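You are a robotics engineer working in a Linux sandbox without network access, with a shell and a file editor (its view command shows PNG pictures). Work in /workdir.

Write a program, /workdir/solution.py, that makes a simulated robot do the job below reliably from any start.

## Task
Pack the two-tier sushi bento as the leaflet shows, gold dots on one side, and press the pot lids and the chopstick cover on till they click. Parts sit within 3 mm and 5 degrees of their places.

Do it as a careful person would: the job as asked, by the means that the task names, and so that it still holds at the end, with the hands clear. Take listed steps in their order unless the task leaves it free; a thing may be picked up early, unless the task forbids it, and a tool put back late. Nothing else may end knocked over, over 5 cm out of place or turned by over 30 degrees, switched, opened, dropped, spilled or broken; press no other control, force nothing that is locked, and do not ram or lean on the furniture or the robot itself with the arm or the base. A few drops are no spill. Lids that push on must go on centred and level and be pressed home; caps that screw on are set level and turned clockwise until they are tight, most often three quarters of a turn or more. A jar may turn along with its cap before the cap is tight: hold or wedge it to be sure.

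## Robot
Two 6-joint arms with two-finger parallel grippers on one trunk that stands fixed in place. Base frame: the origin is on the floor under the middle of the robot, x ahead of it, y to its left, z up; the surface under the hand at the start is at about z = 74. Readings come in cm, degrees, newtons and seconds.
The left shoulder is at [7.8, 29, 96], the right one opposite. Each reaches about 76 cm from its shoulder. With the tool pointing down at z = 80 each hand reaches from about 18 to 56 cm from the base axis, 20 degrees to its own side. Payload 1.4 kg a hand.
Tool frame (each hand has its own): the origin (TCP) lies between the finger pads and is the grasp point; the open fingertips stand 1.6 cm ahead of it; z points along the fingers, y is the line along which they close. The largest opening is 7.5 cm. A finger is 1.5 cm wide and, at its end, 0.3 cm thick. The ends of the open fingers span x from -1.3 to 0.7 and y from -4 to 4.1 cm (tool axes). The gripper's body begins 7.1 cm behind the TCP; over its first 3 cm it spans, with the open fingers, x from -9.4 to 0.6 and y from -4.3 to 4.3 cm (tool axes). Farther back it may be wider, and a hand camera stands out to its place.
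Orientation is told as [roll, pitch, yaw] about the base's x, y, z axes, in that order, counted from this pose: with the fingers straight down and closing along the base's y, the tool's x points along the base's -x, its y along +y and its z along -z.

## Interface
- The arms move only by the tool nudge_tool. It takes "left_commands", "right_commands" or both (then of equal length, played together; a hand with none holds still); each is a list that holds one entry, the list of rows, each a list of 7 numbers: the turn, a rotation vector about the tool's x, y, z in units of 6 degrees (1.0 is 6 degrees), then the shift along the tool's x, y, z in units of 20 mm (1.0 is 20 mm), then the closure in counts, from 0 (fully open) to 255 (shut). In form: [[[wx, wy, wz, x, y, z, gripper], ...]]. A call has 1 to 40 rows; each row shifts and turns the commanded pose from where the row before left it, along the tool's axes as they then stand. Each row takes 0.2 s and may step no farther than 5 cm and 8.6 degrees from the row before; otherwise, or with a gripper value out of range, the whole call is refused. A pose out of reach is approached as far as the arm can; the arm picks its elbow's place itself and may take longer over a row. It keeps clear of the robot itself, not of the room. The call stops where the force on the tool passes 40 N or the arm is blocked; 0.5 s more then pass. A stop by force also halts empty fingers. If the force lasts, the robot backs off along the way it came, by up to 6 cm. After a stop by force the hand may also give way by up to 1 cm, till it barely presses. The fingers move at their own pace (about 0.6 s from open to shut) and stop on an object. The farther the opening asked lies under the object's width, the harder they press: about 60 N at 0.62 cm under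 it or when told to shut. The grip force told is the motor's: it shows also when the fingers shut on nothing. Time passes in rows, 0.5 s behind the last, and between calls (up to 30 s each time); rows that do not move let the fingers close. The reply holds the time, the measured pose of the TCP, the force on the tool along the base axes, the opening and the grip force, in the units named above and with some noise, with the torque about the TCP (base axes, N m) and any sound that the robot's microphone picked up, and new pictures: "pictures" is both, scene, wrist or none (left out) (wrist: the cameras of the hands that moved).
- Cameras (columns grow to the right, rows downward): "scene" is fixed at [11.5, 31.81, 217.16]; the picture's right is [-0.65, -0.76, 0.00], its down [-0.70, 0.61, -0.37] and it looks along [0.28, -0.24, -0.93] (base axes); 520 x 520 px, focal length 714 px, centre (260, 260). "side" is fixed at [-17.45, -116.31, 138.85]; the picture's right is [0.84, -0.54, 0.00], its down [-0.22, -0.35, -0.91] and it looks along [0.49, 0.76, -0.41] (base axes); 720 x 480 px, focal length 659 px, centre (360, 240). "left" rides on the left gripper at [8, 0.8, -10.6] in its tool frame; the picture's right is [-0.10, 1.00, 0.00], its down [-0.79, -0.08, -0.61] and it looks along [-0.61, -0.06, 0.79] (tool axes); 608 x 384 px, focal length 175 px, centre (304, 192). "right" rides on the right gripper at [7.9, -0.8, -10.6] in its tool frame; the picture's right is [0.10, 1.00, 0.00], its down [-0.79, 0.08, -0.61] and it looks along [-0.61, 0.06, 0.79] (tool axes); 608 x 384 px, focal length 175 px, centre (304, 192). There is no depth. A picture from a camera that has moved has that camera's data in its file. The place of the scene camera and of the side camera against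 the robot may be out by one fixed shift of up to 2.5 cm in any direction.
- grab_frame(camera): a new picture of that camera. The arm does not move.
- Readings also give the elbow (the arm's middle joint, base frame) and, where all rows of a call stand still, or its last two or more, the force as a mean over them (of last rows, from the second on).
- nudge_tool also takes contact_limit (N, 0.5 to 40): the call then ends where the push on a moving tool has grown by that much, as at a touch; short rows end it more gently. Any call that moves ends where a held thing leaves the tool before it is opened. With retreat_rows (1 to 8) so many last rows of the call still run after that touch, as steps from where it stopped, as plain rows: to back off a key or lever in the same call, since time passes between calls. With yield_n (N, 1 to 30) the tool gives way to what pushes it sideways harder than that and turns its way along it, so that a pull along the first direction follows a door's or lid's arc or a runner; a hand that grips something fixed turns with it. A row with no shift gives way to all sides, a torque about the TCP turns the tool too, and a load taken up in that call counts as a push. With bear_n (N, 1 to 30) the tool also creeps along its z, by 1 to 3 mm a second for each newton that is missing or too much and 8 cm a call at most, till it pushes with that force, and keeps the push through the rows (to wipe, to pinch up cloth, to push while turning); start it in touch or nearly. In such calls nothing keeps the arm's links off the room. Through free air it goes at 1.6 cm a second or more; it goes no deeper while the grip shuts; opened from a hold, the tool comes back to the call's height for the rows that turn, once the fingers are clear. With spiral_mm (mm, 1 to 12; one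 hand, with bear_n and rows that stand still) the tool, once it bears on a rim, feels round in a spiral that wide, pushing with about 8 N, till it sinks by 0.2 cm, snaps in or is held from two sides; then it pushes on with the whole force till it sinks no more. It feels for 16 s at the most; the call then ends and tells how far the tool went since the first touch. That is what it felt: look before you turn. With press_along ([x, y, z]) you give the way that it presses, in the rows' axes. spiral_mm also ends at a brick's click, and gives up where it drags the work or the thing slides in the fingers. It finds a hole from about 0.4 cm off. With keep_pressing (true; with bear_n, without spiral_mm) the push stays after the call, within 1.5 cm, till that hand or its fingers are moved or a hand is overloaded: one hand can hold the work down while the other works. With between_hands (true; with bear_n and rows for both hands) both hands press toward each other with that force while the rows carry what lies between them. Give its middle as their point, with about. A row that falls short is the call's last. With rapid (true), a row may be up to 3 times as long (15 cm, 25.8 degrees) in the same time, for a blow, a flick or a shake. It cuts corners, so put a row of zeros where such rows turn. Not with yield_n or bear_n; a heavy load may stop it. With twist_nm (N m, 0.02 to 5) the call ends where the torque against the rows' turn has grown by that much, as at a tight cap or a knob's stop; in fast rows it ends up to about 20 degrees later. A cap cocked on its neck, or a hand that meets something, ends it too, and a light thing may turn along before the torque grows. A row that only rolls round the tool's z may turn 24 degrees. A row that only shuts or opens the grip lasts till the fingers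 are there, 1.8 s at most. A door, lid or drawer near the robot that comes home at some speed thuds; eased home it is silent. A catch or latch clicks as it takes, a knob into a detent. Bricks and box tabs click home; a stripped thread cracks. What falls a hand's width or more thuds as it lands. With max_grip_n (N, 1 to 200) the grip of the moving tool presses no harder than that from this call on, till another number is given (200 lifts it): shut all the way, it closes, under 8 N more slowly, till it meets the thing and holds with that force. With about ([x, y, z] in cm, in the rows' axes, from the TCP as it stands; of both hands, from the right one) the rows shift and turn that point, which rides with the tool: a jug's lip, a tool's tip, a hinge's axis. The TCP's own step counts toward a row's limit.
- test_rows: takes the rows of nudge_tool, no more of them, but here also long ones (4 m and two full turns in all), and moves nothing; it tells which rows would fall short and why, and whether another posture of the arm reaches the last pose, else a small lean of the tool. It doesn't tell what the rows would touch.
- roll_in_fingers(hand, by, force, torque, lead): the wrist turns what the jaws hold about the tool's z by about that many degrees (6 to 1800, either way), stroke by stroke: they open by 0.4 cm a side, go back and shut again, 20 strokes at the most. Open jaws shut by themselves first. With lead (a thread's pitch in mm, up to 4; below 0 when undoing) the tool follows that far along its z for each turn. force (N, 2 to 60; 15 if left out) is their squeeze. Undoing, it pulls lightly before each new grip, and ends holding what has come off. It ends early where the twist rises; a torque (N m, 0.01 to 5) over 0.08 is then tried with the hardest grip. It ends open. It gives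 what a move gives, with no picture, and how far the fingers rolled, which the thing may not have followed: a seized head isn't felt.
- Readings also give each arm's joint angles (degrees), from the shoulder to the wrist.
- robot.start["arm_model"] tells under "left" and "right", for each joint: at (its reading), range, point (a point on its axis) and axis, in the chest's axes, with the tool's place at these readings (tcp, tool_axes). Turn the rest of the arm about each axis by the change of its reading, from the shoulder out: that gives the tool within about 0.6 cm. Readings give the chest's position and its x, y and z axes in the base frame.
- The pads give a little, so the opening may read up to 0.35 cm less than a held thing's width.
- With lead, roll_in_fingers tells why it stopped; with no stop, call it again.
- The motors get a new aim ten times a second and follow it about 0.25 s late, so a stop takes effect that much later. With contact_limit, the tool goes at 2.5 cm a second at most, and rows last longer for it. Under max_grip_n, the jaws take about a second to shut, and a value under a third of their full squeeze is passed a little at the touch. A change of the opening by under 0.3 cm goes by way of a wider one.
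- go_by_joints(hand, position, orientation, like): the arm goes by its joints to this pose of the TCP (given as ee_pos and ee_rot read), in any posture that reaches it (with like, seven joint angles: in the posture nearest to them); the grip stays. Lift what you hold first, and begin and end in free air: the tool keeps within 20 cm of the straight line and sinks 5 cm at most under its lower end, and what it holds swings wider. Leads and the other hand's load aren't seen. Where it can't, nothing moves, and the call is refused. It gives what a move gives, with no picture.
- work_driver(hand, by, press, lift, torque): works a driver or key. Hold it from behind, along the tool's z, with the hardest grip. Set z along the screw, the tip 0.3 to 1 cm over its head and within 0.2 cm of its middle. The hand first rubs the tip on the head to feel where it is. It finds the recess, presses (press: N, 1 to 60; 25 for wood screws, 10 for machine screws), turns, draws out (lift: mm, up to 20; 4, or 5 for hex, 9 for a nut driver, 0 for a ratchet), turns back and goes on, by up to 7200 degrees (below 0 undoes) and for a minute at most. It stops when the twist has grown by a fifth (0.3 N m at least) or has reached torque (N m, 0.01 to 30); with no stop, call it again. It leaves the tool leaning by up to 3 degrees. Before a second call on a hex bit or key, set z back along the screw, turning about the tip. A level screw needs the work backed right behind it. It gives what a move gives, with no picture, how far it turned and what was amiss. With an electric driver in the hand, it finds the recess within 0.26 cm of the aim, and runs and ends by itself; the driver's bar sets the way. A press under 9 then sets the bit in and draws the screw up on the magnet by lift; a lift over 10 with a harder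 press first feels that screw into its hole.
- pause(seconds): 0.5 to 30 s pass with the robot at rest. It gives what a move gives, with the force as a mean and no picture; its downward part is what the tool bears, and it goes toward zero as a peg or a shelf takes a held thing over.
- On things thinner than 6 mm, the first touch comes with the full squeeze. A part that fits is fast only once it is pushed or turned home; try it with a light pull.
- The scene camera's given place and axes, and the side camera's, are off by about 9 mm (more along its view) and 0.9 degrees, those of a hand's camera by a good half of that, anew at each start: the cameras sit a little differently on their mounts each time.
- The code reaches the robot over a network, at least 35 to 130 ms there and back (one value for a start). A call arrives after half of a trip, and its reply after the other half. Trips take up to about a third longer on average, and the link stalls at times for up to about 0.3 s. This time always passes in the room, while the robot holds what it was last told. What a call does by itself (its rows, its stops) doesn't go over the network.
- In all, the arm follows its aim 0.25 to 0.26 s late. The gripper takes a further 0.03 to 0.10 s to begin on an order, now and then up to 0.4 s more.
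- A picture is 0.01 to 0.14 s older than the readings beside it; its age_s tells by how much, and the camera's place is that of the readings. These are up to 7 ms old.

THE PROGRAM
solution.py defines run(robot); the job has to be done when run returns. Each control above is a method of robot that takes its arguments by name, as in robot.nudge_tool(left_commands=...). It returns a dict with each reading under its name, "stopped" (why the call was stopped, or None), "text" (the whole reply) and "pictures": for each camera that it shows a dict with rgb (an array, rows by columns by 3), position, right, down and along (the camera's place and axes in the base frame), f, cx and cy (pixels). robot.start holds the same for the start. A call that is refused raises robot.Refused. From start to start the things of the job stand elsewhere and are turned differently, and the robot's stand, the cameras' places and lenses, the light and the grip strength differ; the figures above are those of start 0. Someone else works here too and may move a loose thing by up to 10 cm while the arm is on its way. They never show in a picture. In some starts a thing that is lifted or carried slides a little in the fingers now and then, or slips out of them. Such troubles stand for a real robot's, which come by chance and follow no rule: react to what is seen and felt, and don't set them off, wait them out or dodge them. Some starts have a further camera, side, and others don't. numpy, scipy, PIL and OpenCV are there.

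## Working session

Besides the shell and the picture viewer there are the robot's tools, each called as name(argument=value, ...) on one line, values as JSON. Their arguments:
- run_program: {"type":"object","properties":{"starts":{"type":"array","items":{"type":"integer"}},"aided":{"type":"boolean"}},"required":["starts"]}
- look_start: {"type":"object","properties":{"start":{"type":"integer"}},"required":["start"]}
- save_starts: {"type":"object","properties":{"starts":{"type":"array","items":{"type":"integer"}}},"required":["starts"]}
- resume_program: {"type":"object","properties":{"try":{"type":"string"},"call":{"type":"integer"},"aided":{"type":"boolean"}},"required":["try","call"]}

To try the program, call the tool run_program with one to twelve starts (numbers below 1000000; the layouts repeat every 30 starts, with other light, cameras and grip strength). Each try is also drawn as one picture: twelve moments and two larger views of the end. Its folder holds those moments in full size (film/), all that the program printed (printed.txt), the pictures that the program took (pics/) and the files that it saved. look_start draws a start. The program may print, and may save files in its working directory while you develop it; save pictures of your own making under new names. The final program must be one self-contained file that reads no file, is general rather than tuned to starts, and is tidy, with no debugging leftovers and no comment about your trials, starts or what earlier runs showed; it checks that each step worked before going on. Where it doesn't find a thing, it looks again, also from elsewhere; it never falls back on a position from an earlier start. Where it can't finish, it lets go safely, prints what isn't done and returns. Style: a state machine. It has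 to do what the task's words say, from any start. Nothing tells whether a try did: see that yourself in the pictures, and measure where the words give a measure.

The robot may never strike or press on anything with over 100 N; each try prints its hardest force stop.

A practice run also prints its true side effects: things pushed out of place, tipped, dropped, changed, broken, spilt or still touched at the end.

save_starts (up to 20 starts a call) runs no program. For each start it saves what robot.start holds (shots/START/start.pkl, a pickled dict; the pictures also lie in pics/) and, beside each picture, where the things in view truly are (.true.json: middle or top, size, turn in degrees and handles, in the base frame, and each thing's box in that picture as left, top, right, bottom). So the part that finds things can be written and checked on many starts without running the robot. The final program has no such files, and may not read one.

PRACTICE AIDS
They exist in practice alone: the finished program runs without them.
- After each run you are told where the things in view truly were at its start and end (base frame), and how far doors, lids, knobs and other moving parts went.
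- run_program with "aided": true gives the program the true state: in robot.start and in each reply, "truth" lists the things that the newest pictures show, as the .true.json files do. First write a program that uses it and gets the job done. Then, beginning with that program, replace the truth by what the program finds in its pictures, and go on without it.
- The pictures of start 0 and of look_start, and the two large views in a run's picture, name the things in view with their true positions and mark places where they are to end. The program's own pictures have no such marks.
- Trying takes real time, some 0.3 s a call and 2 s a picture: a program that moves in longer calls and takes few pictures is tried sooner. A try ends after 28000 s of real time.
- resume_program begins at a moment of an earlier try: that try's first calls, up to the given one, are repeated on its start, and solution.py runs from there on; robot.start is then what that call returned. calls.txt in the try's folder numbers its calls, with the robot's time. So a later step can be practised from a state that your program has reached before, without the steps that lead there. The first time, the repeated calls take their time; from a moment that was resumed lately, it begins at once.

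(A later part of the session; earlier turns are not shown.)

```bash
cd /workdir && cat m/g_space.py dev.py build.py rp.py sv.py
```

```text
# -------------------------------------------------------------------------------- the work space

Grasp = namedtuple('Grasp', 'pose width cost')
SHELF = Body([box((-20, 16), (-45, 45), (TABLE, 88))])
WHOLE_TABLE = np.array([16.0, -95.0]), np.array([90.0, 55.0])
PITCHES = (15, 5, 25, -5, 33, 40, 46, 50, -15)


class Workspace:
    """The table with its parts, the arms and the cameras: looks, finds things and finds ways."""

    def __init__(self, robot):
        self.robot, self.model = robot, Model()
        self.arms = self.right, self.left = Arm(robot, self.model, 'right'), Arm(robot, self.model, 'left')
        picture = robot.start['pictures']['scene']
        self.overhead = Node(self.model, None, camera_pose(picture), spread(1.8, 2.0, 1.0, 1.0))
        self.overhead_gain = colour_gain([picture])
        self.scene, self.recent = None, []

    # Room to move

    def gaps(self, body, pose, reach, ignore=()):
        """The gaps, up to reach, between a body at this pose and the things about it."""
        corners = place(pose, body.corners)
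        low, high = corners.min(0) - reach, corners.max(0) + reach
        gaps = [SHELF.gap(body, pose, reach)]
        for part in self.model.parts:
            at = part.world()
            near = (np.maximum(low - at[:3, 3], at[:3, 3] - high) < part.kind.radius + part.kind.height).all()
            if near and part not in ignore and not isinstance(part.parent, Tool):
                gaps.append(part.kind.body.gap(body, inverse(at) @ pose, reach + 1.5) - 1.5 if part.kind is LEAFLET
                            else part.kind.body.gap(body, inverse(at) @ pose, reach))
        return np.array(gaps), low[2] + reach - TABLE

    def room(self, arm, pose, reach):
        """How much room, up to reach, the hand and what it holds have with the tool at this pose."""
        bodies = [(hand_body(round(max(arm.width, arm.opening), 1)), pose)]
        if arm.held:
            bodies.append((arm.held.kind.body, pose @ arm.held.pose))
        gaps = [self.gaps(body, at, reach) for body, at in bodies]
        return min(min(between.min(), above - 0.6) for between, above in gaps)

    def hover(self, arm, pose, least=3.0):
        """The lowest pose above this one that has room all round."""
        for height in np.arange(least, 14):
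            if self.room(arm, shift(z=height) @ pose, 1.2) >= 1.1:
                break
        return shift(z=height) @ pose

    def route(self, arm, end):
        """Joint angles by way of which the arm gets through free air to these, as low as may be."""
        start = arm.tool.angles
        ends = [arm.tool.pose_at(q) for q in (start, end)]
        spare = min([1.0] + [self.room(arm, pose, 1.0) - 0.3 for pose in ends])
        for rise, pull in ((0, 0), (2, 0), (5, 0), (8, 0), (3, 15), (8, 15), (13, 0), (13, 30)):
            height = min(pose[2, 3] for pose in ends) + rise
            above = [np.clip(arm.tool.angles_for(shift(z=max(height - pose[2, 3], 0)) @ pose), JOINT_LOW + JOINT_SPARE,
                             JOINT_HIGH - JOINT_SPARE) for pose in ends]
            middle = (above[0] + above[1]) / 2 + pull * np.array([0, -1, 1.2, -0.2, 0, 0])
            way = [start, above[0], np.clip(middle, JOINT_LOW, JOINT_HIGH), above[1], end]
            between = (q for a, b in zip(way, way[1:]) for q in np.linspace(a, b, 2 + int(np.abs(b - a).max() / 2))[1:])
            if all(self.room(arm, arm.tool.pose_at(q), 1.1) >= spare for q in between):
                return way[1:]
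        raise Trouble(f'no free way for the {arm.side} arm')

    def travel(self, arm, pose):
        for other in self.arms:
            if other is not arm:
                self.park(other)
        arm.swing(self.route(arm, np.clip(arm.tool.angles_for(pose), JOINT_LOW, JOINT_HIGH)))

    def park(self, arm, angles=None):
        angles = REST[arm.side] if angles is None else angles
        if np.abs(arm.tool.angles - angles).max() > 5:
            if self.room(arm, arm.pose(), 1.2) < 1.1:
                arm.slide(self.hover(arm, arm.pose(), 1))
            arm.swing(self.route(arm, angles))

    # Looking

    def look(self, arm, *wanted):
        return self.observe(arm, arm.picture(), [part for part in wanted if part])

    def observe(self, arm, picture, wanted):
        """Corrects the model by the parts near a hand's camera, the wanted ones first. Tells for
        each of those what track tells."""
        view, model = arm.view(picture), self.model
        for part in model.parts:
            if part is arm.held:
                model.loosen(part, spread(0.05, 0.05, 1.0, 0.7))
            elif part in wanted:
                model.loosen(part, spread(0.03, 0, 0, 0.2))
        results = [track(model, view, arm.camera, part) for part in wanted]
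        for part in model.parts:
            middle = place(inverse(arm.camera.world()), part.world()[None, :3, 3])[0]
            if part not in wanted and middle[2] > 0 and norm(middle) < 18 + 1.5 * part.kind.radius and part.kind.outlines:
                match(model, view, arm.camera, part, 0.6)
        view.pose = arm.camera.world()
        self.recent = self.recent[-5:] + [view]
        snap(self, view, arm.camera, wanted, results)  #D
        return results

    def viewpoint(self, arm, point, distance, spin=0.0, side=0.0):
        """A pose from which the hand's camera sees a point from about this far."""
        bearing = math.degrees(math.atan2(point[1] - arm.foot[1], point[0] - arm.foot[0]))
        choices = [(farther, tilt) for farther in (0, 3, 6, 10, 15, 22, 30) for tilt in (0, 12, 24, 36, 48)]
        for farther, tilt in sorted(choices, key=lambda choice: choice[0] + (choice[1] / 15) ** 2):
            sight = (distance + farther) * np.array([0.26, 0, -0.97]) + [-8, 0, 10.6]
            pose = upright(*point, bearing) @ turn('y', -tilt) @ turn('x', side) @ turn('z', spin) @ DOWN @ shift(*sight)
            if np.isfinite(strain(arm.tool.angles_for(pose))) and self.room(arm, pose, 3.0) >= 2.4:
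                return pose
        return None

    def nearest_arm(self, point):
        return min(self.arms, key=lambda arm: norm(point[:2] - arm.foot))

    def look_from_above(self):
        for arm in self.arms:
            self.park(arm, ASIDE)
        picture = self.robot.grab_frame(camera='scene')['pictures']['scene']
        self.scene = View(picture, self.overhead_gain, self.overhead.world())

    def calibrate(self, arm, part, kinds):
        """Learns an arm's errors, and its camera's mount and colours, from views of a large part;
        they also tell which of these kinds it is."""
        shots = []
        for distance, spin, side in ((27, 0, 0), (25, 30, 8), (22, 70, 0), (20, 15, -10), (23, -30, 8), (21, -70, 0),
                                     (19, -15, -8), (25, 0, 15)):
            pose = self.viewpoint(arm, part.world()[:3, 3] + 2 * UP, distance, spin, side)
            if pose is not None:
                self.travel(arm, pose)
                shots.append((arm.picture(), arm.reply))
        if len(shots) < 4:
            raise Trouble(f'the {arm.side} camera cannot get near the {part}')
        self.learn(arm, part, kinds, shots)

    def learn(self, arm, part, kinds, shots):
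        self.model.loosen(part, spread(3, 0, 0, 5))
        pictures = [picture for picture, _ in shots]
        arm.gain = colour_gain(pictures)
        if not fit_fingers(self.model, pictures, arm.gain, arm.camera, arm.width):
            raise Trouble(f'the {arm.side} camera does not see its fingers')
        scores = dict.fromkeys(kinds, 0.0)
        for picture, reply in shots:
            arm.take(reply)
            for part.kind in kinds:
                fit, surprise = measure(self.model, arm.view(picture), arm.camera, part)
                scores[part.kind] += fit.share / (1 + surprise / 25) / len(shots)
        part.kind = max(kinds, key=scores.get)
        log('scores', arm.side, [(kind.name, round(score, 2)) for kind, score in scores.items()])  #D
        if scores[part.kind] < 0.4:
            raise Trouble(f'the {arm.side} camera does not make out the {part}')
        for picture, reply in shots:
            arm.take(reply)
            view = arm.view(picture)
            result = track(self.model, view, arm.camera, part)
            snap(self, view, arm.camera, [part], [result])  #D
        log('errors', arm.side, arm.tool.errors)  #D

    # Finding things

    def candidates(self, kind, views, count=1):
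        """The best places for a part of this kind in what the known parts leave free of the views."""
        self.scene.pose = self.overhead.world()
        yaws = np.arange(-125, -54, 2.5) if kind is LEAFLET else np.arange(0, 180, 3) if kind.radius > 6 else None
        low = np.maximum(WHOLE_TABLE[0], (28, -99) if kind.radius > 11 else -99)
        return search([view.without(self.model.parts) for view in views], kind, rest_height(kind), low, WHOLE_TABLE[1], yaws, count)

    def add(self, kind, hit):
        log('found', kind.name, np.array(hit))  #D
        return Part(self.model, kind, upright(hit.x, hit.y, rest_height(kind), hit.yaw),
                    rest_spread(kind) + spread(2.5 if kind.radius > 9 else 0.5, 0, 0, 0))

    def register(self, part):
        """Corrects the overhead camera and a large part by each other."""
        track(self.model, self.scene, self.overhead, part)

    def lose(self, part):
        self.model.parts.remove(part)

    def find(self, kind, count, views):
        """Adds up to so many parts of a kind to the model."""
        return [self.add(kind, hit) for hit in self.candidates(kind, views, count) if hit.score > 0.15]

    def identify(self, part):
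        """Takes a close look at a part, from both sides if that is needed to tell which way round it lies."""
        for side, spin in ((0, 0), (1, 0), (-1, 0), (1, 40), (-1, -40), (1, -40), (-1, 40)):
            point = place(part.world(), np.array([[0, side * part.kind.radius, part.kind.height / 2]]))[0]
            arm = self.nearest_arm(point)
            pose = self.viewpoint(arm, point, 15 + part.kind.height, spin)
            if pose is None:
                continue
            arm.opening = WIDEST
            self.travel(arm, pose)
            seen = self.look(arm, part)[0]
            if seen is False:
                return False
            if seen and (part.kind.mark is None or part.facing > 0.9):
                return True
        return False

    def free_spots(self, part, seat):
        """Poses on bare table in which a part can be set down on its way to a seat."""
        self.look_from_above()
        xs, ys = (np.arange(a, b, 0.5, np.float32) for a, b in zip(*WHOLE_TABLE))
        bare = ground_map([self.scene], ('table', 'sheen'), [TABLE], xs, ys)[0]
        bare = (cv2.medianBlur(bare, 3) > 0.5).astype(np.uint8)
        inside, plans = np.zeros_like(bare), []
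        for other in self.model.parts:
            plans.append(((place(other.world(), other.kind.body.corners)[:, :2] - WHOLE_TABLE[0]) * 2).astype(np.int32))
            cv2.fillConvexPoly(bare, cv2.convexHull(plans[-1]), int(other is part))
        cv2.fillConvexPoly(inside, cv2.convexHull(np.vstack(plans)), 1)
        room = cv2.distanceTransform(bare * inside, cv2.DIST_L2, 5) / 2
        grid = np.stack(np.meshgrid(xs, ys), -1)
        feet = [self.nearest_arm(pose[:3, 3]).foot for pose in (part.world(), seat)]
        cost = np.maximum(*(np.abs(norm(grid - foot) - 42) for foot in feet)) + 4 * np.maximum(part.kind.radius + 3 - room, 0)
        cost[room < part.kind.radius + 0.8] = np.inf
        spots = []
        for _ in range(4):
            spot = grid.reshape(-1, 2)[cost.argmin()]
            if np.isfinite(cost.min()):
                spots += [upright(*spot, TABLE, yaw) for yaw in np.arange(0, part.kind.period or 1, 30)]
            cost[norm(grid - spot) < 5] = np.inf
        return spots

    # Holding

    def take_hold(self, arm, part, grasp):
        """Fixes a part to a hand whose fingers have shut on it and so have centred it."""
        part.spin(yaw_of(inverse(part.world()) @ nearest_turn(part.kind, part.world(), arm.pose() @ inverse(grasp.pose))))
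        self.model.hand_over(part, arm.tool)
        part.pose = pose_of(step_of(part.pose @ grasp.pose) * [1, 0, 1, 0, 1, 0]) @ inverse(grasp.pose)
        self.model.loosen(part, spread(0.06, 0.06, 1.5, 1.5))
        arm.held = part

    def let_go(self, arm, host):
        self.model.hand_over(arm.held, host)
        self.model.loosen(arm.held, spread(0.15, 0.15, 2, 2))
        arm.held = None

    # Planning

    def effort(self, arm, part, pose, grasp, spare, limit=np.inf):
        """The least cost, and the tool's pose for it, of holding a part so at this pose, in any
        turn that leaves the part as it is. spare is how much wider than the part the fingers open."""
        tools = pose @ part.kind.turns @ grasp.pose
        costs = (strain(arm.tool.angles_for(tools)) + strain(arm.tool.angles_for(shift(z=4.5) @ tools))) / 2
        best = limit, None
        for k in np.argsort(costs):
            if costs[k] >= best[0]:
                break
            ignore = () if np.allclose(pose, part.world()) else (part,)
            gaps, above = self.gaps(hand_body(round(min(grasp.width + spare, WIDEST), 1)), tools[k], 0.6, ignore)
            cost = costs[k] + 4 * np.square(1 - gaps / 0.6).sum()
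            if gaps.min() > 0.08 and above > 0.08 and cost < best[0]:
                best = cost, tools[k]
        return best if best[1] is not None else (np.inf, None)

    def best_grasp(self, arm, part, start, end, limit=np.inf):
        """The cost and the grasp with which an arm best takes a part from one pose to another."""
        best = limit, None
        for grip in part.kind.grips:
            for pitch in PITCHES:
                pose = upright(*grip.point, grip.heading) @ turn('y', -pitch) @ DOWN @ shift(z=-PINCH)
                grasp = Grasp(pose, grip.width, grip.cost + ((pitch - 12) / 28) ** 2)
                cost = grasp.cost
                for at, spare in ((start, 1.6), (end, 0.8)):
                    if cost < best[0]:
                        cost += self.effort(arm, part, at, grasp, spare, best[0] - cost)[0]
                if cost < best[0]:
                    best = cost, grasp
        return best if best[1] else (np.inf, None)


# ---- development only
import pickle, time, os
np.set_printoptions(suppress=True, linewidth=220, precision=2)
DEV = dict(n=0, calls=0, file=None, replies=[], t0=time.time(), snap=True, truth={})
def log(*a):
    if DEV['file'] is None: DEV['file'] = open('log.txt', 'w')
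    print('%4d' % DEV['calls'], *a, file=DEV['file'], flush=True)
TNAME = {'black tier': 'black bento tier', 'red tier': 'red bento tier', 'divider': 'bento divider', 'lid': 'bento lid', 'chilli pot': 'chilli sauce pot', 'peanut pot': 'peanut sauce pot'}
def true_pose(p):
    c = [t for t in DEV['truth'] if t['name'] == TNAME.get(p.kind.name, p.kind.name)]
    if not c: return None
    m = place(p.world(), np.array([[0, 0, p.kind.height / 2]]))[0]
    t = min(c, key=lambda t: norm(np.array(t['centre']) - m))
    return t, m
def compare(space, wanted):
    if not DEV['truth']: return
    e = []
    for p in wanted:
        r = true_pose(p)
        if r: e.append((p, r[1] - r[0]['centre'], wrap(yaw_of(p.world()) - r[0]['yaw'], p.kind.period or 1e-6), lean_of(p.world()), r[0]['tilt']))
    for p, d, y, l, t in e: log('    TRUTH', p, d, 'yaw %.1f lean %.1f/%d' % (y, l, t), *(['rel', d - e[1][1]] if len(e) > 1 and p is e[0][0] else []))
def snap(space, view, camera, wanted, results):
    DEV['n'] += 1
    log('  snap', DEV['n'], [str(p) for p in wanted], results)
    compare(space, wanted)
    if not DEV['snap']: return
    s = 2; model = space.model; view.pose = camera.world()
    im = cv2.resize((255 * (np.clip(view.rgb, 0, 255) / 255) ** .8).astype(np.uint8), None, fx=s, fy=s, interpolation=cv2.INTER_CUBIC)
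    for p in model.parts:
        rel = inverse(view.pose) @ p.world()
        if view.focal < 400 and norm(rel[:3, 3]) > 45: continue
        for o in p.kind.outlines or [Outline(p.kind.blocks[0], ())]:
            P, A = outline_points(view, o, rel)
            if len(P) < 3: continue
            P = P[model.visible(p, view.pose[:3, 3], place(p.world(), P))]; X = place(rel, P)
            for u in np.clip((view.pixels(X[X[:, 2] > 2]) + .5) * s - .5, -9999, 9999): cv2.circle(im, (int(u[0] * 16), int(u[1] * 16)), 8, (0, 255, 255), -1, cv2.LINE_AA, 4)
    cv2.putText(im, '%d c%d %s %s' % (DEV['n'], DEV['calls'], [str(p) for p in wanted], results), (4, 24), 0, .8, (255, 255, 0), 2)
    cv2.imwrite('s%03d.jpg' % DEV['n'], im[..., ::-1], [cv2.IMWRITE_JPEG_QUALITY, 82])
class Recorder:
    def __init__(s, robot): s.robot = robot; s.Refused = robot.Refused; s.start = robot.start; s.keep('start', {}, robot.start)
    def keep(s, name, args, o):
        o['call'] = DEV['calls']
        for p in (o.get('pictures') or {}).values(): p['call'] = DEV['calls']
        DEV['replies'].append((name, args, dict(o, pictures={c: dict(p, rgb=None) for c, p in (o.get('pictures') or {}).items()})))
        if o.get('truth'): DEV['truth'] = o['truth']['things'] if isinstance(o['truth'], dict) else o['truth']
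        extra = [l for l in o['text'].split('\n') if l.split(':')[0] not in o and 'joints allow' not in l and 'pics/' not in l and 'picture' not in l[:30]] if name != 'start' else []
        odd = {k: v for k, v in o.items() if k not in s.start and k not in ('truth', 'taken', 'call') and 'mean force' not in k and 'joints allow' not in k}
        if extra or o['stopped'] or odd: log('REPLY', o['stopped'], extra, odd)
    def __getattr__(s, name):
        def call(**args):
            DEV['calls'] += 1; o = getattr(s.robot, name)(**args); s.keep(name, args, o); return o
        return call
import sys, types, traceback, io
KINDS = {k.name: k for k in [BLACK_TIER, RED_TIER, LID, COVER, DIVIDER, CHOPSTICK, LEAFLET, ROLL, BALL, CHILLI_POT, PEANUT_POT, POT_LID, *MAKI.values()]}
class Keeper(pickle.Pickler):
    def persistent_id(s, o):
        if isinstance(o, Kind): return 'K' + o.name
        if isinstance(o, Recorder): return 'R'
        if isinstance(o, type) and globals().get(o.__name__) is o and o.__module__ == Part.__module__: return 'C' + o.__name__
class Loader(pickle.Unpickler):
    def persistent_load(s, i): return KINDS[i[1:]] if i[0] == 'K' else DEV['robot'] if i == 'R' else globals()[i[1:]]
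View.__getstate__ = lambda s: dict(s.__dict__, maps={})
Workspace.__getstate__ = lambda s: dict(s.__dict__, recent=[], scene=None)
Arm.__getstate__ = lambda s: dict(s.__dict__, reply=dict(s.reply, pictures=None))
def checkpoint(job, state):
    log('STATE', state.name, len(job.placed), job.part, 'real %.0f' % (time.time() - DEV['t0']))
    if state.name != 'SURVEY':
        with open('k%04d_%s.pkl' % (DEV['calls'], state.name), 'wb') as f: Keeper(f).dump((job, state.name, DEV['calls']))
    return hook(job, state) if 'hook' in globals() else state
DEV['events'] = []; DEV['parts'] = []
def coded(o):
    if isinstance(o, Part): return ('P', [n for n in o.model.nodes if isinstance(n, Part)].index(o))
    if isinstance(o, Arm): return ('A', o.side)
    if isinstance(o, Kind): return ('K', o.name)
    if isinstance(o, (Hit, Grasp)): return (type(o).__name__, tuple(o))
    if isinstance(o, dict): return ('pic' if 'rgb' in o else 'reply', o['call'])
    if isinstance(o, (list, tuple)): return ('L', [coded(x) for x in o])
    return ('V', o)
def recorded(name):
    f = getattr(Workspace, name)
    def g(s, *a):
        DEV['events'].append((DEV['calls'], name, [coded(x) for x in a])); return f(s, *a)
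    setattr(Workspace, name, g)
for name in ('observe', 'learn', 'add', 'register', 'lose', 'take_hold', 'let_go'): recorded(name)
_run = run
def run(robot):
    DEV['robot'] = rec = Recorder(robot)
    try:
        if 'RESUME' in globals():
            job, name, DEV['calls'] = Loader(open(RESUME, 'rb')).load()
            job.space.scene = View(dict(rgb=np.zeros((520, 520, 3)), f=700, cx=260, cy=260), 1, np.eye(4))
            job.run(State[name])
        else: _run(rec)
    except Exception:
        log(traceback.format_exc()); print('CRASH', traceback.format_exc()[-200:])
    finally:
        log('real time', time.time() - DEV['t0'], 'cpu', time.process_time())
        if DEV['snap'] is True: pickle.dump(DEV['replies'], open('replies.pkl', 'wb')); pickle.dump(DEV['events'], open('events.pkl', 'wb'))
import glob,sys,re
src=''.join(open(f).read() for f in sorted(glob.glob('/workdir/m/*.py')))
if sys.argv[1:2]==['final']:
    src=''.join(l for l in src.splitlines(True) if not l.rstrip().endswith('#D'))
else:
    src+=''.join('\n'+open(f).read() for f in sys.argv[1:])+open('/workdir/dev.py').read()
open('/workdir/solution.py','w').write(src); compile(src,'s','exec'); print(len(src.splitlines()),'lines')
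"""replay: python3 rp.py RUN [upto]"""
import glob,sys,os,pickle,numpy as np
from PIL import Image
src=''.join(open(f).read() for f in sorted(glob.glob('/workdir/m/*.py')))+'\n'+open('/workdir/dev.py').read()
exec(compile(src,'all','exec'))
def recording(run):
    d='/workdir/runs/'+run; L=pickle.load(open(d+'/replies.pkl','rb')); E=pickle.load(open(d+'/events.pkl','rb'))
    files={c:sorted(glob.glob(f'{d}/pics/*_{c}.png')) for c in('scene','left','right','side')}
    R={}
    for n,a,o in L:
        R[o['call']]=o
        for c,p in o['pictures'].items(): p['file']=files[c].pop(0)
    return R,E
def loaded(p):
    return dict(p,rgb=np.array(Image.open(p['file']))[...,:3])
def replay(run,upto=99999,snaps=False,each=None):
    R,E=recording(run); out='/tmp/rp/'+run; os.makedirs(out,exist_ok=True); os.chdir(out)
    for f in glob.glob('s*.jpg'): os.remove(f)
    DEV.update(n=0,calls=0,file=open('log.txt','w'),snap=snaps,truth={})
    class Rb: start=dict(R[0],pictures={c:loaded(p) for c,p in R[0]['pictures'].items()})
    sp=Workspace(Rb); now=0; arms={a.side:a for a in sp.arms}
    def dec(t):
        k,v=t
        if k=='P': return [n for n in sp.model.nodes if isinstance(n,Part)][v]
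        if k=='A': return arms[v]
        if k=='K': return KINDS[v]
        if k=='L': return [dec(x) for x in v]
        if k=='pic': return loaded(next(iter(R[v]['pictures'].values())))
        if k=='reply': return R[v]
        if k=='V': return v
        return globals()[k](*v)
    A={o['call']:a for n,a,o in pickle.load(open(f'/workdir/runs/{run}/replies.pkl','rb'))}
    for call,name,args in E:
        if call>upto: break
        while now<call:
            now+=1; o=R[now]
            for s in arms:
                if s+'_commands' in A[now]: arms[s].take(o)
            if o.get('truth'): DEV['truth']=o['truth']['things'] if isinstance(o['truth'],dict) else o['truth']
            if 'scene' in o['pictures']: sp.scene=View(loaded(o['pictures']['scene']),sp.overhead_gain,sp.overhead.world())
        DEV['calls']=call; a=[dec(x) for x in args]
        if each: each(sp,call,name,a,'before')
        try: r=getattr(sp,name)(*a)
        except Trouble as t: log('TROUBLE',t); r=None
        if each: each(sp,call,name,a,r)
    os.chdir('/workdir'); return sp
if __name__=='__main__': replay(sys.argv[1],int(sys.argv[2]) if sys.argv[2:] else 99999,1)
import sys,cv2,numpy as np
from util import grid
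run=sys.argv[1]; ims=[cv2.imread((f'/tmp/rp/{run[1:]}' if run[0]=='r' else f'/workdir/runs/{run}')+f'/s{int(n):03d}.jpg')[...,::-1] for n in sys.argv[2:]]
grid("a",ims,1 if len(ims)<2 else 2 if len(ims)<7 else 3,1 if len(ims)<2 else .7 if len(ims)<7 else .5)
```

```bash
cd /workdir && cp -r m bak/m_2000 && python3 build.py && ls runs
```

```text
1797 lines
002_start1
004_start3
005_start19
006_start19
007_start0
007_start12
007_start17
007_start24
007_start26
007_start28
007_start3
007_start7
008_start0
009_start3
010_start1
010_start7
011_start10
011_start3
012_start10
012_start3
013_start10
013_start3
014_start10
014_start19
014_start3
```

run_program(starts=[3,10,19], aided=true)

```text
start 3: the program ran to its end; ended at 902 s after 532 calls; force stops 0; side effects: none; picture: runs/015_start3/film.png
truly, at the start (base frame, cm): black bento tier middle [49.1, -21.3, 76.1], turned -95.0 degrees; red bento tier middle [56.7, -47.8, 76.4], turned -83.0 degrees; bento divider middle [30.4, 17.7, 75.9], turned -87.0 degrees; bento divider middle [33.5, 17.9, 75.9], turned -87.0 degrees; bento divider middle [36.7, 18.1, 75.9], turned -87.0 degrees; carrot maki middle [59.3, -2.1, 75.9], turned -13.0 degrees; carrot maki middle [44.2, 21.1, 75.6], turned 0.0 degrees; avocado maki middle [30.8, -7.4, 75.3], turned -135.0 degrees; avocado maki middle [29.9, 5.7, 75.3], turned 92.0 degrees; cabbage maki middle [53.2, -3.4, 75.9], turned -134.0 degrees; cabbage maki middle [56.2, 27.8, 75.3], turned -78.0 degrees; rice paper roll middle [43.4, -0.6, 75.5], turned 177.0 degrees; rice ball middle [46.6, 11.5, 75.9], turned 179.0 degrees; peanut sauce pot middle [31.7, -59.0, 75.1], turned 1.0 degrees; chilli sauce pot middle [44.5, -62.9, 75.1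], turned 96.0 degrees; bento lid middle [38.8, -44.4, 75.2], turned -83.0 degrees
truly, at the end (base frame, cm): black bento tier middle [45.5, -59.6, 76.1], turned 163.0 degrees; red bento tier middle [45.3, -59.6, 80.0], turned 163.0 degrees; bento divider middle [42.4, -58.7, 75.9], turned 74.0 degrees; bento divider middle [48.5, -60.5, 75.9], turned 73.0 degrees; bento divider middle [42.2, -58.8, 80.1], turned 74.0 degrees; carrot maki middle [52.3, -59.0, 75.7], turned -67.0 degrees; avocado maki middle [44.6, -62.3, 75.7], turned 166.0 degrees; avocado maki middle [46.2, -57.0, 75.7], turned 27.0 degrees; cabbage maki middle [38.2, -60.5, 75.7], turned 158.0 degrees; cabbage maki middle [40.0, -55.1, 75.7], turned 174.0 degrees; rice paper roll middle [43.4, -0.6, 75.5], turned 177.0 degrees; rice ball middle [46.6, 11.5, 75.9], turned 179.0 degrees; peanut sauce pot middle [31.2, -61.4, 75.1], turned 8.0 degrees; chilli sauce pot middle [38.3, -60.6, 79.7], turned 126.0 degrees; bento lid middle [30.7, -49.2, 75.2], turned -105.0 degrees; short chopstick middle [32.5, -20.4, 75.3], turned -92.0 degrees
Not done: peanut pot ['the right hand is held back']

start 10: the program ran to its end; ended at 952 s after 636 calls; force stops 0; side effects: bento upper is still touched; picture: runs/015_start10/film.png
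truly, at the start (base frame, cm): black bento tier middle [42.5, -25.0, 76.1], turned -90.0 degrees; red bento tier middle [53.8, -49.0, 76.4], turned -79.0 degrees; bento divider middle [24.5, 15.1, 75.9], turned -97.0 degrees; bento divider middle [27.6, 14.7, 75.9], turned -97.0 degrees; bento divider middle [30.8, 14.3, 75.9], turned -97.0 degrees; carrot maki middle [62.0, 13.3, 75.3], turned 131.0 degrees; carrot maki middle [61.7, 0.8, 75.3], turned -146.0 degrees; avocado maki middle [52.2, -2.3, 75.9], turned -148.0 degrees; avocado maki middle [40.5, 22.4, 75.3], turned -71.0 degrees; cabbage maki middle [36.1, -11.5, 75.3], turned -87.0 degrees; cabbage maki middle [40.0, 0.2, 75.6], turned 16.0 degrees; rice paper roll middle [44.6, 9.1, 76.1], turned 111.0 degrees; rice ball middle [26.6, -2.4, 75.7], turned -84.0 degrees; peanut sauce pot middle [30.5, -63.5, 75.1], turned -22.0 degrees; chilli sauce pot middle [39.0, -75.1, 75.1], turned -25.0 degrees; bento lid middle [33.7, -46.4, 75.2], turned 0.0 degrees
truly, at the end (base frame, cm): black bento tier middle [41.9, -22.2, 76.1], turned -84.0 degrees; red bento tier middle [42.2, -25.1, 80.7], turned -91.0 degrees; bento divider middle [42.4, -25.4, 75.9], turned -174.0 degrees; bento divider middle [41.7, -19.0, 75.9], turned -174.0 degrees; bento divider middle [30.6, 14.3, 75.9], turned -98.0 degrees; carrot maki middle [38.7, -16.3, 75.7], turned 61.0 degrees; carrot maki middle [44.2, -15.8, 75.7], turned -78.0 degrees; avocado maki middle [44.8, -22.1, 75.7], turned -85.0 degrees; avocado maki middle [39.2, -22.7, 75.7], turned -60.0 degrees; cabbage maki middle [45.4, -28.5, 75.7], turned -55.0 degrees; cabbage maki middle [39.8, -29.1, 75.7], turned 38.0 degrees; rice paper roll middle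 [44.6, 9.1, 76.1], turned 111.0 degrees; rice ball middle [26.6, -2.4, 75.7], turned -84.0 degrees; peanut sauce pot middle [30.5, -63.5, 75.1], turned -22.0 degrees; chilli sauce pot middle [39.0, -75.1, 75.1], turned -25.0 degrees; bento lid middle [33.7, -46.4, 75.2], turned 0.0 degrees
Not done: red tier ['the red tier does not go in']

start 19: the program ran to its end; ended at 1117 s after 739 calls; force stops 0; side effects: bento pot0 is still touched; bento pot1 is still touched; picture: runs/015_start19/film.png
truly, at the start (base frame, cm): black bento tier middle [37.2, -24.0, 76.1], turned -90.0 degrees; red bento tier middle [48.6, -50.8, 76.4], turned -107.0 degrees; bento divider middle [21.9, 13.9, 75.9], turned -74.0 degrees; bento divider middle [25.0, 14.7, 75.9], turned -74.0 degrees; bento divider middle [28.1, 15.6, 75.9], turned -74.0 degrees; carrot maki middle [61.7, 10.6, 75.3], turned -128.0 degrees; carrot maki middle [44.0, 11.8, 75.9], turned -100.0 degrees; avocado maki middle [26.5, -4.6, 75.8], turned -96.0 degrees; avocado maki middle [36.5, 21.9, 75.3], turned -66.0 degrees; cabbage maki middle [44.4, 21.7, 75.3], turned 149.0 degrees; cabbage maki middle [60.8, 0.2, 75.3], turned 147.0 degrees; rice paper roll middle [38.0, -8.7, 76.1], turned -71.0 degrees; rice ball middle [35.1, 6.2, 75.7], turned 109.0 degrees; peanut sauce pot middle [22.5, -72.4, 75.1], turned -172.0 degrees; chilli sauce pot middle [46.4, -69.2, 75.1], turned 29.0 degrees; bento lid middle [29.5, -49.0, 75.2], turned -90.0 degrees
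truly, at the end (base frame, cm): black bento tier middle [37.4, -23.9, 76.1], turned -90.0 degrees; red bento tier middle [37.5, -23.9, 80.0], turned -90.0 degrees; bento divider middle [37.5, -27.1, 75.9], turned -180.0 degrees; bento divider middle [37.5, -20.7, 75.9], turned 180.0 degrees; bento divider middle [37.5, -27.0, 80.1], turned -179.0 degrees; carrot maki middle [34.9, -17.5, 75.7], turned 157.0 degrees; carrot maki middle [40.1, -17.8, 75.7], turned -69.0 degrees; avocado maki middle [40.3, -24.2, 75.7], turned -80.0 degrees; avocado maki middle [34.9, -24.1, 75.7], turned -20.0 degrees; cabbage maki middle [34.6, -30.7, 75.7], turned 134.0 degrees; cabbage maki middle [40.2, -30.2, 75.7], turned 41.0 degrees; rice paper roll middle [38.0, -8.7, 76.1], turned -70.0 degrees; rice ball middle [35.1, 6.2, 75.7], turned 109.0 degrees; peanut sauce pot middle [36.8, -30.2, 80.2], turned -37.0 degrees; chilli sauce pot middle [40.4, -30.4, 79.7], turned 148.0 degrees; bento lid middle [29.5, -49.0, 75.2], turned -90.0 degrees
Not done: peanut pot ['the right hand is held back']
```

```bash
cd /workdir && grep -E "STATE (SURVEY|PLAN|CHECK|RECOVER)|move|TROUBLE|REPLY|CHECK|found|scores" runs/015_start3/log.txt | cut -c1-200 | grep -v "STATE" | head -90
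```

```text
   3 found leaflet [  0.59  76.6  -25.25 -92.5 ]
   3 found black tier [  0.74  46.9  -18.95  84.  ]
  20 scores right [('black tier', np.float64(0.84)), ('lid', np.float64(0.43))]
  20 found lid [  0.26  28.    50.35 168.  ]
  20 found red tier [  0.53  56.35 -46.85  96.  ]
  20 found chopstick cover [  0.94  61.9  -19.85  87.  ]
  20 found divider [ 0.68 36.46 18.3  93.  ]
  20 found divider [ 0.63 30.08 18.08 93.  ]
  20 found divider [ 0.56 33.38 17.64 93.  ]
  20 found carrot maki [ 0.57 58.9  -1.72  0.  ]
  20 found carrot maki [ 0.5  43.5  21.16  0.  ]
  20 found avocado maki [ 0.73 30.74 -7.22  0.  ]
  20 found avocado maki [ 0.67 29.64  5.76  0.  ]
  20 found cabbage maki [ 0.58 52.74 -2.82  0.  ]
  20 found cabbage maki [ 0.45 55.6  27.76  0.  ]
  20 found chilli pot [  0.64  44.82 -62.22   0.  ]
  20 found peanut pot [  0.25  32.94 -58.04   0.  ]
  20 found pot lid [  0.95  38.   -63.98   0.  ]
  20 found pot lid [  0.94  61.98 -68.16   0.  ]
  20 found rice paper roll [ 0.64 43.06 -0.4   0.  ]
  20 found rice ball [  0.72  45.92  11.92 175.36]
  20 found chopstick [  0.63  32.28 -19.98  90.  ]
  20 found chopstick [  0.58  36.02 -19.76  90.  ]
  37 scores left [('black tier', np.float64(0.73))]
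  43 move divider right 0.3 black tier [ -0.25   0.     2.94   0.   -24.87   0.  ]
  84 CHECK divider [True, True] [ 0.19  0.07  0.14 -0.7  -0.98  0.15]
  87 move divider right 0.4 black tier [ -0.25   0.     2.94   0.   -24.87   0.  ]
 129 CHECK divider [True, True] [ 0.13  0.04  0.07 -0.81 -1.4   0.38]
 131 move carrot maki right 1.9 black tier [ -0.33   0.     2.3    0.   -32.83   0.  ]
 160 CHECK carrot maki [True, True] [-0.22  0.04  0.19 -0.11 -1.79  0.  ]
 163 move carrot maki right 2.5 black tier [ -0.33   0.     2.3    0.   -32.83   0.  ]
 203 CHECK carrot maki [True, True] [-0.09 -0.17  0.2   0.02 -1.71 -0.  ]
 205 move avocado maki right 0.4 black tier [-0.05  0.    2.4   0.   -4.97  0.  ]
 235 CHECK avocado maki [True, True] [-0.05 -0.06  0.2  -0.77 -1.54 -0.  ]
 238 move avocado maki right 0.4 black tier [-0.05  0.    2.4   0.   -4.97  0.  ]
 268 CHECK avocado maki [True, True] [-0.17 -0.1   0.42  0.06 -0.07  0.  ]
 270 move cabbage maki right 0.9 black tier [ -0.25   0.     2.34   0.   -24.87   0.  ]
 304 CHECK cabbage maki [True, True] [-0.34 -0.19  0.18 -0.8  -1.29 -0.  ]
 309 move cabbage maki left 3.5 None [ -0.16   0.     2.38   0.   -14.92   0.  ]
 348 move cabbage maki right 0.5 black tier [-0.05  0.    2.4   0.   -4.97  0.  ]
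 378 CHECK cabbage maki [True, True] [-0.18 -0.04  0.29 -0.25 -1.1   0.  ]
 380 move red tier right 0.6 black tier [ -9.87  -0.16   4.38  11.71 -11.71  88.98]
 428 CHECK red tier [True, None] [-0.02  0.03  0.12 -0.21  0.41 -0.21]
 431 move divider right 0.8 red tier [ -2.25   0.     2.94   0.   -24.87   0.  ]
 480 CHECK divider [True, True] [ 0.19  0.04  0.15 -0.03 -1.21  0.2 ]
 482 move chilli pot right 0.4 red tier [ -0.16   0.     2.48   0.   -14.92   0.  ]
 527 CHECK chilli pot [True, True] [-0.05 -0.11  0.13 -0.67  1.02 -0.  ]
 529 move peanut pot right 0.3 red tier [-0.05  0.    2.5   0.   -4.97  0.  ]
 531 TROUBLE the right hand is held back
```

View /workdir/runs/015_start3/film.png

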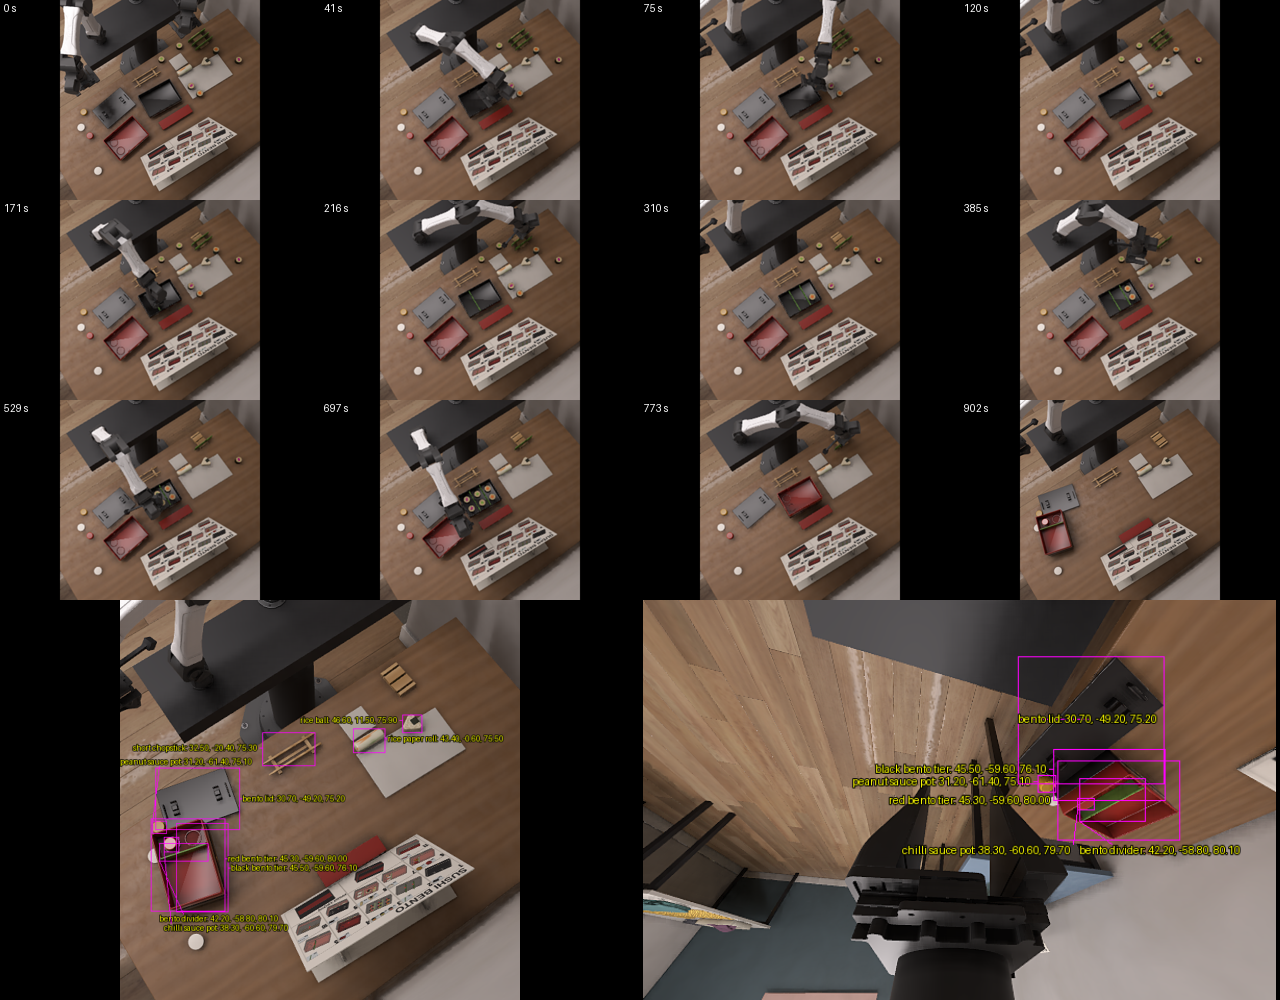

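```bash
cd /workdir && awk '$1>=515' runs/015_start3/log.txt | grep -v -E "match|settle" | cut -c1-200 | tail -50; tail -1 runs/015_start1*/log.txt
```

```text
 519     descend 0.67 aside 0.11 lead 0.06 [-3.2, -0.1, -0.2]
 520     descend 0.29 aside 0.10 lead 0.28 [0.1, -0.5, -0.5]
 521     descend 0.08 aside 0.10 lead 0.67 [0.8, -0.1, 4.2]
 523   snap 125 ['chilli pot', 'red tier'] [None, True]
 523     TRUTH chilli pot [ 0.1  -0.18  0.01] yaw -0.0 lean 0.1/0 rel [-0.07 -0.03  0.02]
 523     TRUTH red tier [ 0.16 -0.15 -0.01] yaw 0.0 lean 0.2/0
 523   seated? [0. 0.] [-0.06 -0.13  0.14 -0.06  0.06  0.  ]
 523 STATE RELEASE 10 chilli pot real 526
 526 STATE CHECK 10 chilli pot real 528
 527   snap 126 ['chilli pot', 'red tier'] [True, True]
 527     TRUTH chilli pot [ 0.07 -0.17  0.  ] yaw -0.0 lean 1.1/0 rel [-0.12 -0.    0.01]
 527     TRUTH red tier [ 0.18 -0.16 -0.01] yaw -0.1 lean 0.2/0
 527 CHECK chilli pot [True, True] [-0.05 -0.11  0.13 -0.67  1.02 -0.  ]
 527 STATE CHOOSE 11 chilli pot real 529
 527 STATE LOCATE 11 peanut pot real 529
 528   swing right 23 [-44.42  48.24  54.09  69.44   7.02  -4.18] lead [-4.7  -0.5  -2.84]
 529   snap 127 ['peanut pot'] [True]
 529     TRUTH peanut pot [-0.11  0.05 -0.  ] yaw -0.0 lean 0.0/0
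 529 STATE PLAN 11 peanut pot real 536
 529 move peanut pot right 0.3 red tier [-0.05  0.    2.5   0.   -4.97  0.  ]
 529 STATE APPROACH 11 peanut pot real 536
 530   swing right 8 [-49.75  38.17  73.09  50.28   8.55 -12.87] lead [-6.83  1.07 -4.29]
 531   snap 128 ['peanut pot'] [True]
 531     TRUTH peanut pot [-0.24 -0.16 -0.  ] yaw -0.0 lean 0.0/0
 531 TROUBLE the right hand is held back
 531 STATE RECOVER 11 peanut pot real 540
 531 STATE FINISH 11 peanut pot real 540
 532   swing right 20 [-85.16 -20.39 105.92  84.26   0.53   0.15] lead [-0.09 -0.07  0.3 ]
 532 real time 543.0526113510132 cpu 43.909038202tail: option used in invalid context -- 1
```

```bash
cd /workdir && for r in 10 19; do grep -E "move|TROUBLE|REPLY|CHECK|scores|seated" runs/015_start$r/log.txt | cut -c1-200 | grep -v "STATE" | head -70; done
```

```text
  20 scores right [('black tier', np.float64(0.84)), ('lid', np.float64(0.51))]
  37 scores left [('black tier', np.float64(0.73))]
  43 move divider right 0.0 black tier [ -0.16   0.     2.98   0.   -14.92   0.  ]
  85   seated? [0. 0.] [ 0.09  0.04  0.13  0.6  -0.08 -0.16]
  89 CHECK divider [True, True] [ 0.11  0.02  0.19 -1.02  0.02 -0.55]
  92 move divider right 0.0 black tier [ -0.16   0.     2.98   0.   -14.92   0.  ]
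 131   seated? [0. 0.] [ 0.13  0.09  0.07  0.63 -0.26 -0.1 ]
 135 CHECK divider [True, True] [ 0.15  0.07  0.1   0.39 -1.07 -0.21]
 140 move carrot maki right 4.1 black tier [ -0.39   0.     2.26   0.   -39.79   0.  ]
 182   seated? [0. 0.] [ 0.01 -0.15 -0.01 -0.09 -0.3   0.  ]
 186 CHECK carrot maki [True, True] [-0.04 -0.12  0.1  -0.19 -0.85 -0.  ]
 189 move carrot maki left 2.9 black tier [ -0.33   0.     2.3    0.   -32.83   0.  ]
 222   seated? [0. 0.] [ 0.19  0.09  0.27  0.35 -0.34  0.  ]
 226 CHECK carrot maki [True, True] [ 0.05  0.07  0.34 -0.09 -1.37 -0.  ]
 229 move avocado maki right 0.9 black tier [ -0.16   0.     2.38   0.   -14.92   0.  ]
 259   seated? [0. 0.] [-0.1  -0.16  0.08 -0.2  -0.41 -0.  ]
 263 CHECK avocado maki [True, True] [-0.13 -0.1   0.12 -1.32 -0.67  0.  ]
 268 move avocado maki left 3.5 None [ -0.16   0.     2.38   0.   -14.92   0.  ]
 304   seated? [0. 0.] [ 0.19 -0.16 -0.1  -0.19  0.12  0.  ]
 309 move avocado maki right 0.5 black tier [-0.05  0.    2.4   0.   -4.97  0.  ]
 340   seated? [0. 0.] [-0.   -0.03  0.08  0.01 -0.44  0.  ]
 344 CHECK avocado maki [True, True] [-0.03 -0.06  0.12 -0.65 -0.93 -0.  ]
 346 move cabbage maki right 0.7 black tier [-0.05  0.    2.4   0.   -4.97  0.  ]
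 373   seated? [0. 0.] [-0.09  0.04  0.06 -0.29 -0.57 -0.  ]
 377 CHECK cabbage maki [True, True] [-0.13  0.01  0.11 -1.25 -1.02  0.  ]
 380 move cabbage maki right 0.7 black tier [-0.05  0.    2.4   0.   -4.97  0.  ]
 414   seated? [0. 0.] [-0.07 -0.32  0.02 -0.26 -0.17  0.  ]
 418 CHECK cabbage maki [True, True] [-0.17  0.06  0.12 -0.19 -0.38  0.  ]
 422 move red tier right 0.5 black tier [ -9.87  -0.16   4.38  11.71 -11.71  88.98]
 447   seated? [0. 0.] [-0.08  0.14  0.76  0.36 -0.01  0.  ]
 457   seated? [0. 0.] [-0.01  0.21  0.71  0.77 -0.23 -0.41]
 466   seated? [0.1 0. ] [ 0.13  0.18  0.71  0.59 -0.16 -0.39]
 479   seated? [-0.1  0. ] [-0.06  0.14  0.71  0.47 -0.04 -0.2 ]
 491   seated? [0.  0.1] [ 0.05  0.23  0.72  0.38 -0.   -0.09]
 500   seated? [ 0.  -0.1] [ 0.04  0.08  0.73  0.71 -0.18 -0.26]
 518   seated? [0.1 0.1] [ 0.14  0.3   0.75  0.62 -0.24 -0.01]
 545   seated? [-0.1 -0.1] [-0.11  0.08  0.71  0.39 -0.17 -0.07]
 554   seated? [ 0.1 -0.1] [ 0.08  0.15  0.7   0.87 -0.27 -0.2 ]
 567   seated? [-0.1  0.1] [-0.08  0.3   0.74  0.67 -0.23 -0.33]
 579   seated? [0.2 0. ] [ 0.26  0.32  0.74  1.02 -0.42 -0.5 ]
 597   seated? [-0.2  0. ] [-0.22  0.24  0.72  0.71 -0.18 -0.11]
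 616   seated? [0.  0.2] [ 0.03  0.29  0.71  0.44 -0.07 -0.27]
 635   seated? [ 0.  -0.2] [ 0.05 -0.13  0.7   0.37 -0.13 -0.34]
 636 TROUBLE the red tier does not go in
  20 scores right [('black tier', np.float64(0.7)), ('lid', np.float64(0.34))]
  37 scores left [('black tier', np.float64(0.73))]
  45 move divider right 0.7 black tier [ -2.25   0.     2.94   0.   -24.87   0.  ]
  98   seated? [0. 0.] [ 0.09  0.01  0.23  0.05 -0.05 -0.12]
 102 CHECK divider [True, True] [ 0.09  0.05  0.24 -0.34 -0.63  0.3 ]
 105 move divider right 0.1 black tier [ -0.16   0.     2.98   0.   -14.92   0.  ]
 147   seated? [0. 0.] [ 0.05  0.03  0.08 -0.2  -0.01 -0.17]
 151 CHECK divider [True, True] [ 0.1   0.05  0.17 -0.31 -1.19 -0.02]
 154 move carrot maki right 0.8 black tier [ -0.25   0.     2.34   0.   -24.87   0.  ]
 190   seated? [0. 0.] [-0.09  0.09  0.07  0.09 -1.17 -0.  ]
 194 CHECK carrot maki [True, True] [-0.2   0.02  0.17 -0.45 -2.24 -0.  ]
 197 move carrot maki left 2.5 black tier [ -0.33   0.     2.3    0.   -32.83   0.  ]
 230   seated? [0. 0.] [ 0.21  0.23  0.06  0.44 -0.6  -0.  ]
 234 CHECK carrot maki [True, True] [ 0.11  0.2   0.16  0.26 -2.11  0.  ]
 237 move avocado maki right 0.5 black tier [-0.05  0.    2.4   0.   -4.97  0.  ]
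 271   seated? [0. 0.] [-0.2  -0.11  0.05 -0.39 -0.9   0.  ]
 275 CHECK avocado maki [True, True] [-0.24 -0.12  0.2  -1.32 -2.01  0.  ]
 279 move avocado maki right 2.0 black tier [ -0.33   0.     2.3    0.   -32.83   0.  ]
 317   seated? [0. 0.] [-0.12 -0.08  0.14  0.02 -0.74  0.  ]
 321 CHECK avocado maki [True, True] [-0.28 -0.13  0.22 -0.38 -1.62 -0.  ]
 324 move cabbage maki right 2.3 black tier [ -0.33   0.     2.3    0.   -32.83   0.  ]
 365   seated? [0. 0.] [-0.06  0.33  0.18  0.71 -0.62 -0.  ]
 369 CHECK cabbage maki [True, True] [-0.2   0.04  0.27  1.18 -1.81  0.  ]
 374 move cabbage maki left 3.6 None [ -0.16   0.     2.38   0.   -14.92   0.  ]
 408   seated? [0. 0.] [-0.02 -0.08 -0.05 -0.18 -0.49  0.  ]
 413 move cabbage maki right 0.6 black tier [-0.05  0.    2.4   0.   -4.97  0.  ]
 443   seated? [0. 0.] [-0.24  0.08  0.03  0.04 -0.96 -0.  ]
 447 CHECK cabbage maki [True, True] [-0.34  0.01  0.23 -0.15 -1.95  0.  ]
 449 move red tier right 0.5 black tier [  9.87  -0.16   4.38  11.71 -11.71  88.98]
 484   seated? [0. 0.] [-0.    0.56  0.55  1.1   0.32 -0.11]
 500   seated? [0. 0.] [-0.06  0.09  0.08  0.22  0.1   0.44]
 504 CHECK red tier [True, None] [-0.06  0.08  0.07  0.24  0.24  0.07]
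 507 move divider right 0.1 red tier [ -0.16   0.     2.98   0.   -14.92   0.  ]
 552   seated? [0. 0.] [ 0.1   0.06  0.09 -0.08 -0.31  0.1 ]
 556 CHECK divider [True, True] [ 0.12  0.15  0.15  1.48 -1.88 -0.14]
 558 move chilli pot right 0.8 red tier [ -0.25   0.     2.44   0.   -24.87   0.  ]
 586   seated? [0. 0.] [-0.07 -0.04  0.26  0.   -0.03  0.  ]
 599   seated? [0. 0.] [ 0.01  0.02  0.25  0.05 -0.02  0.  ]
 610   seated? [0.15 0.  ] [-0.17 -0.13  0.26 -0.13 -0.17 -0.  ]
 632   seated? [-0.15  0.  ] [ 0.06 -0.01  0.22 -0.25 -0.08 -0.  ]
 636 CHECK chilli pot [True, True] [ 0.01 -0.09  0.12 -0.83 -1.03  0.  ]
 638 move peanut pot right 0.4 red tier [-0.05  0.    2.5   0.   -4.97  0.  ]
 669   seated? [0. 0.] [-0.02 -0.26  0.57 -0.49  0.08 -0.  ]
 692   seated? [0. 0.] [-0.01  0.09  0.48  0.29  0.03  0.  ]
 708   seated? [0.15 0.  ] [-0.16  0.1   0.52  0.36 -0.21 -0.  ]
 734   seated? [-0.15  0.  ] [ 0.17  0.1   0.52  0.55 -0.21 -0.  ]
 739 TROUBLE the right hand is held back
```

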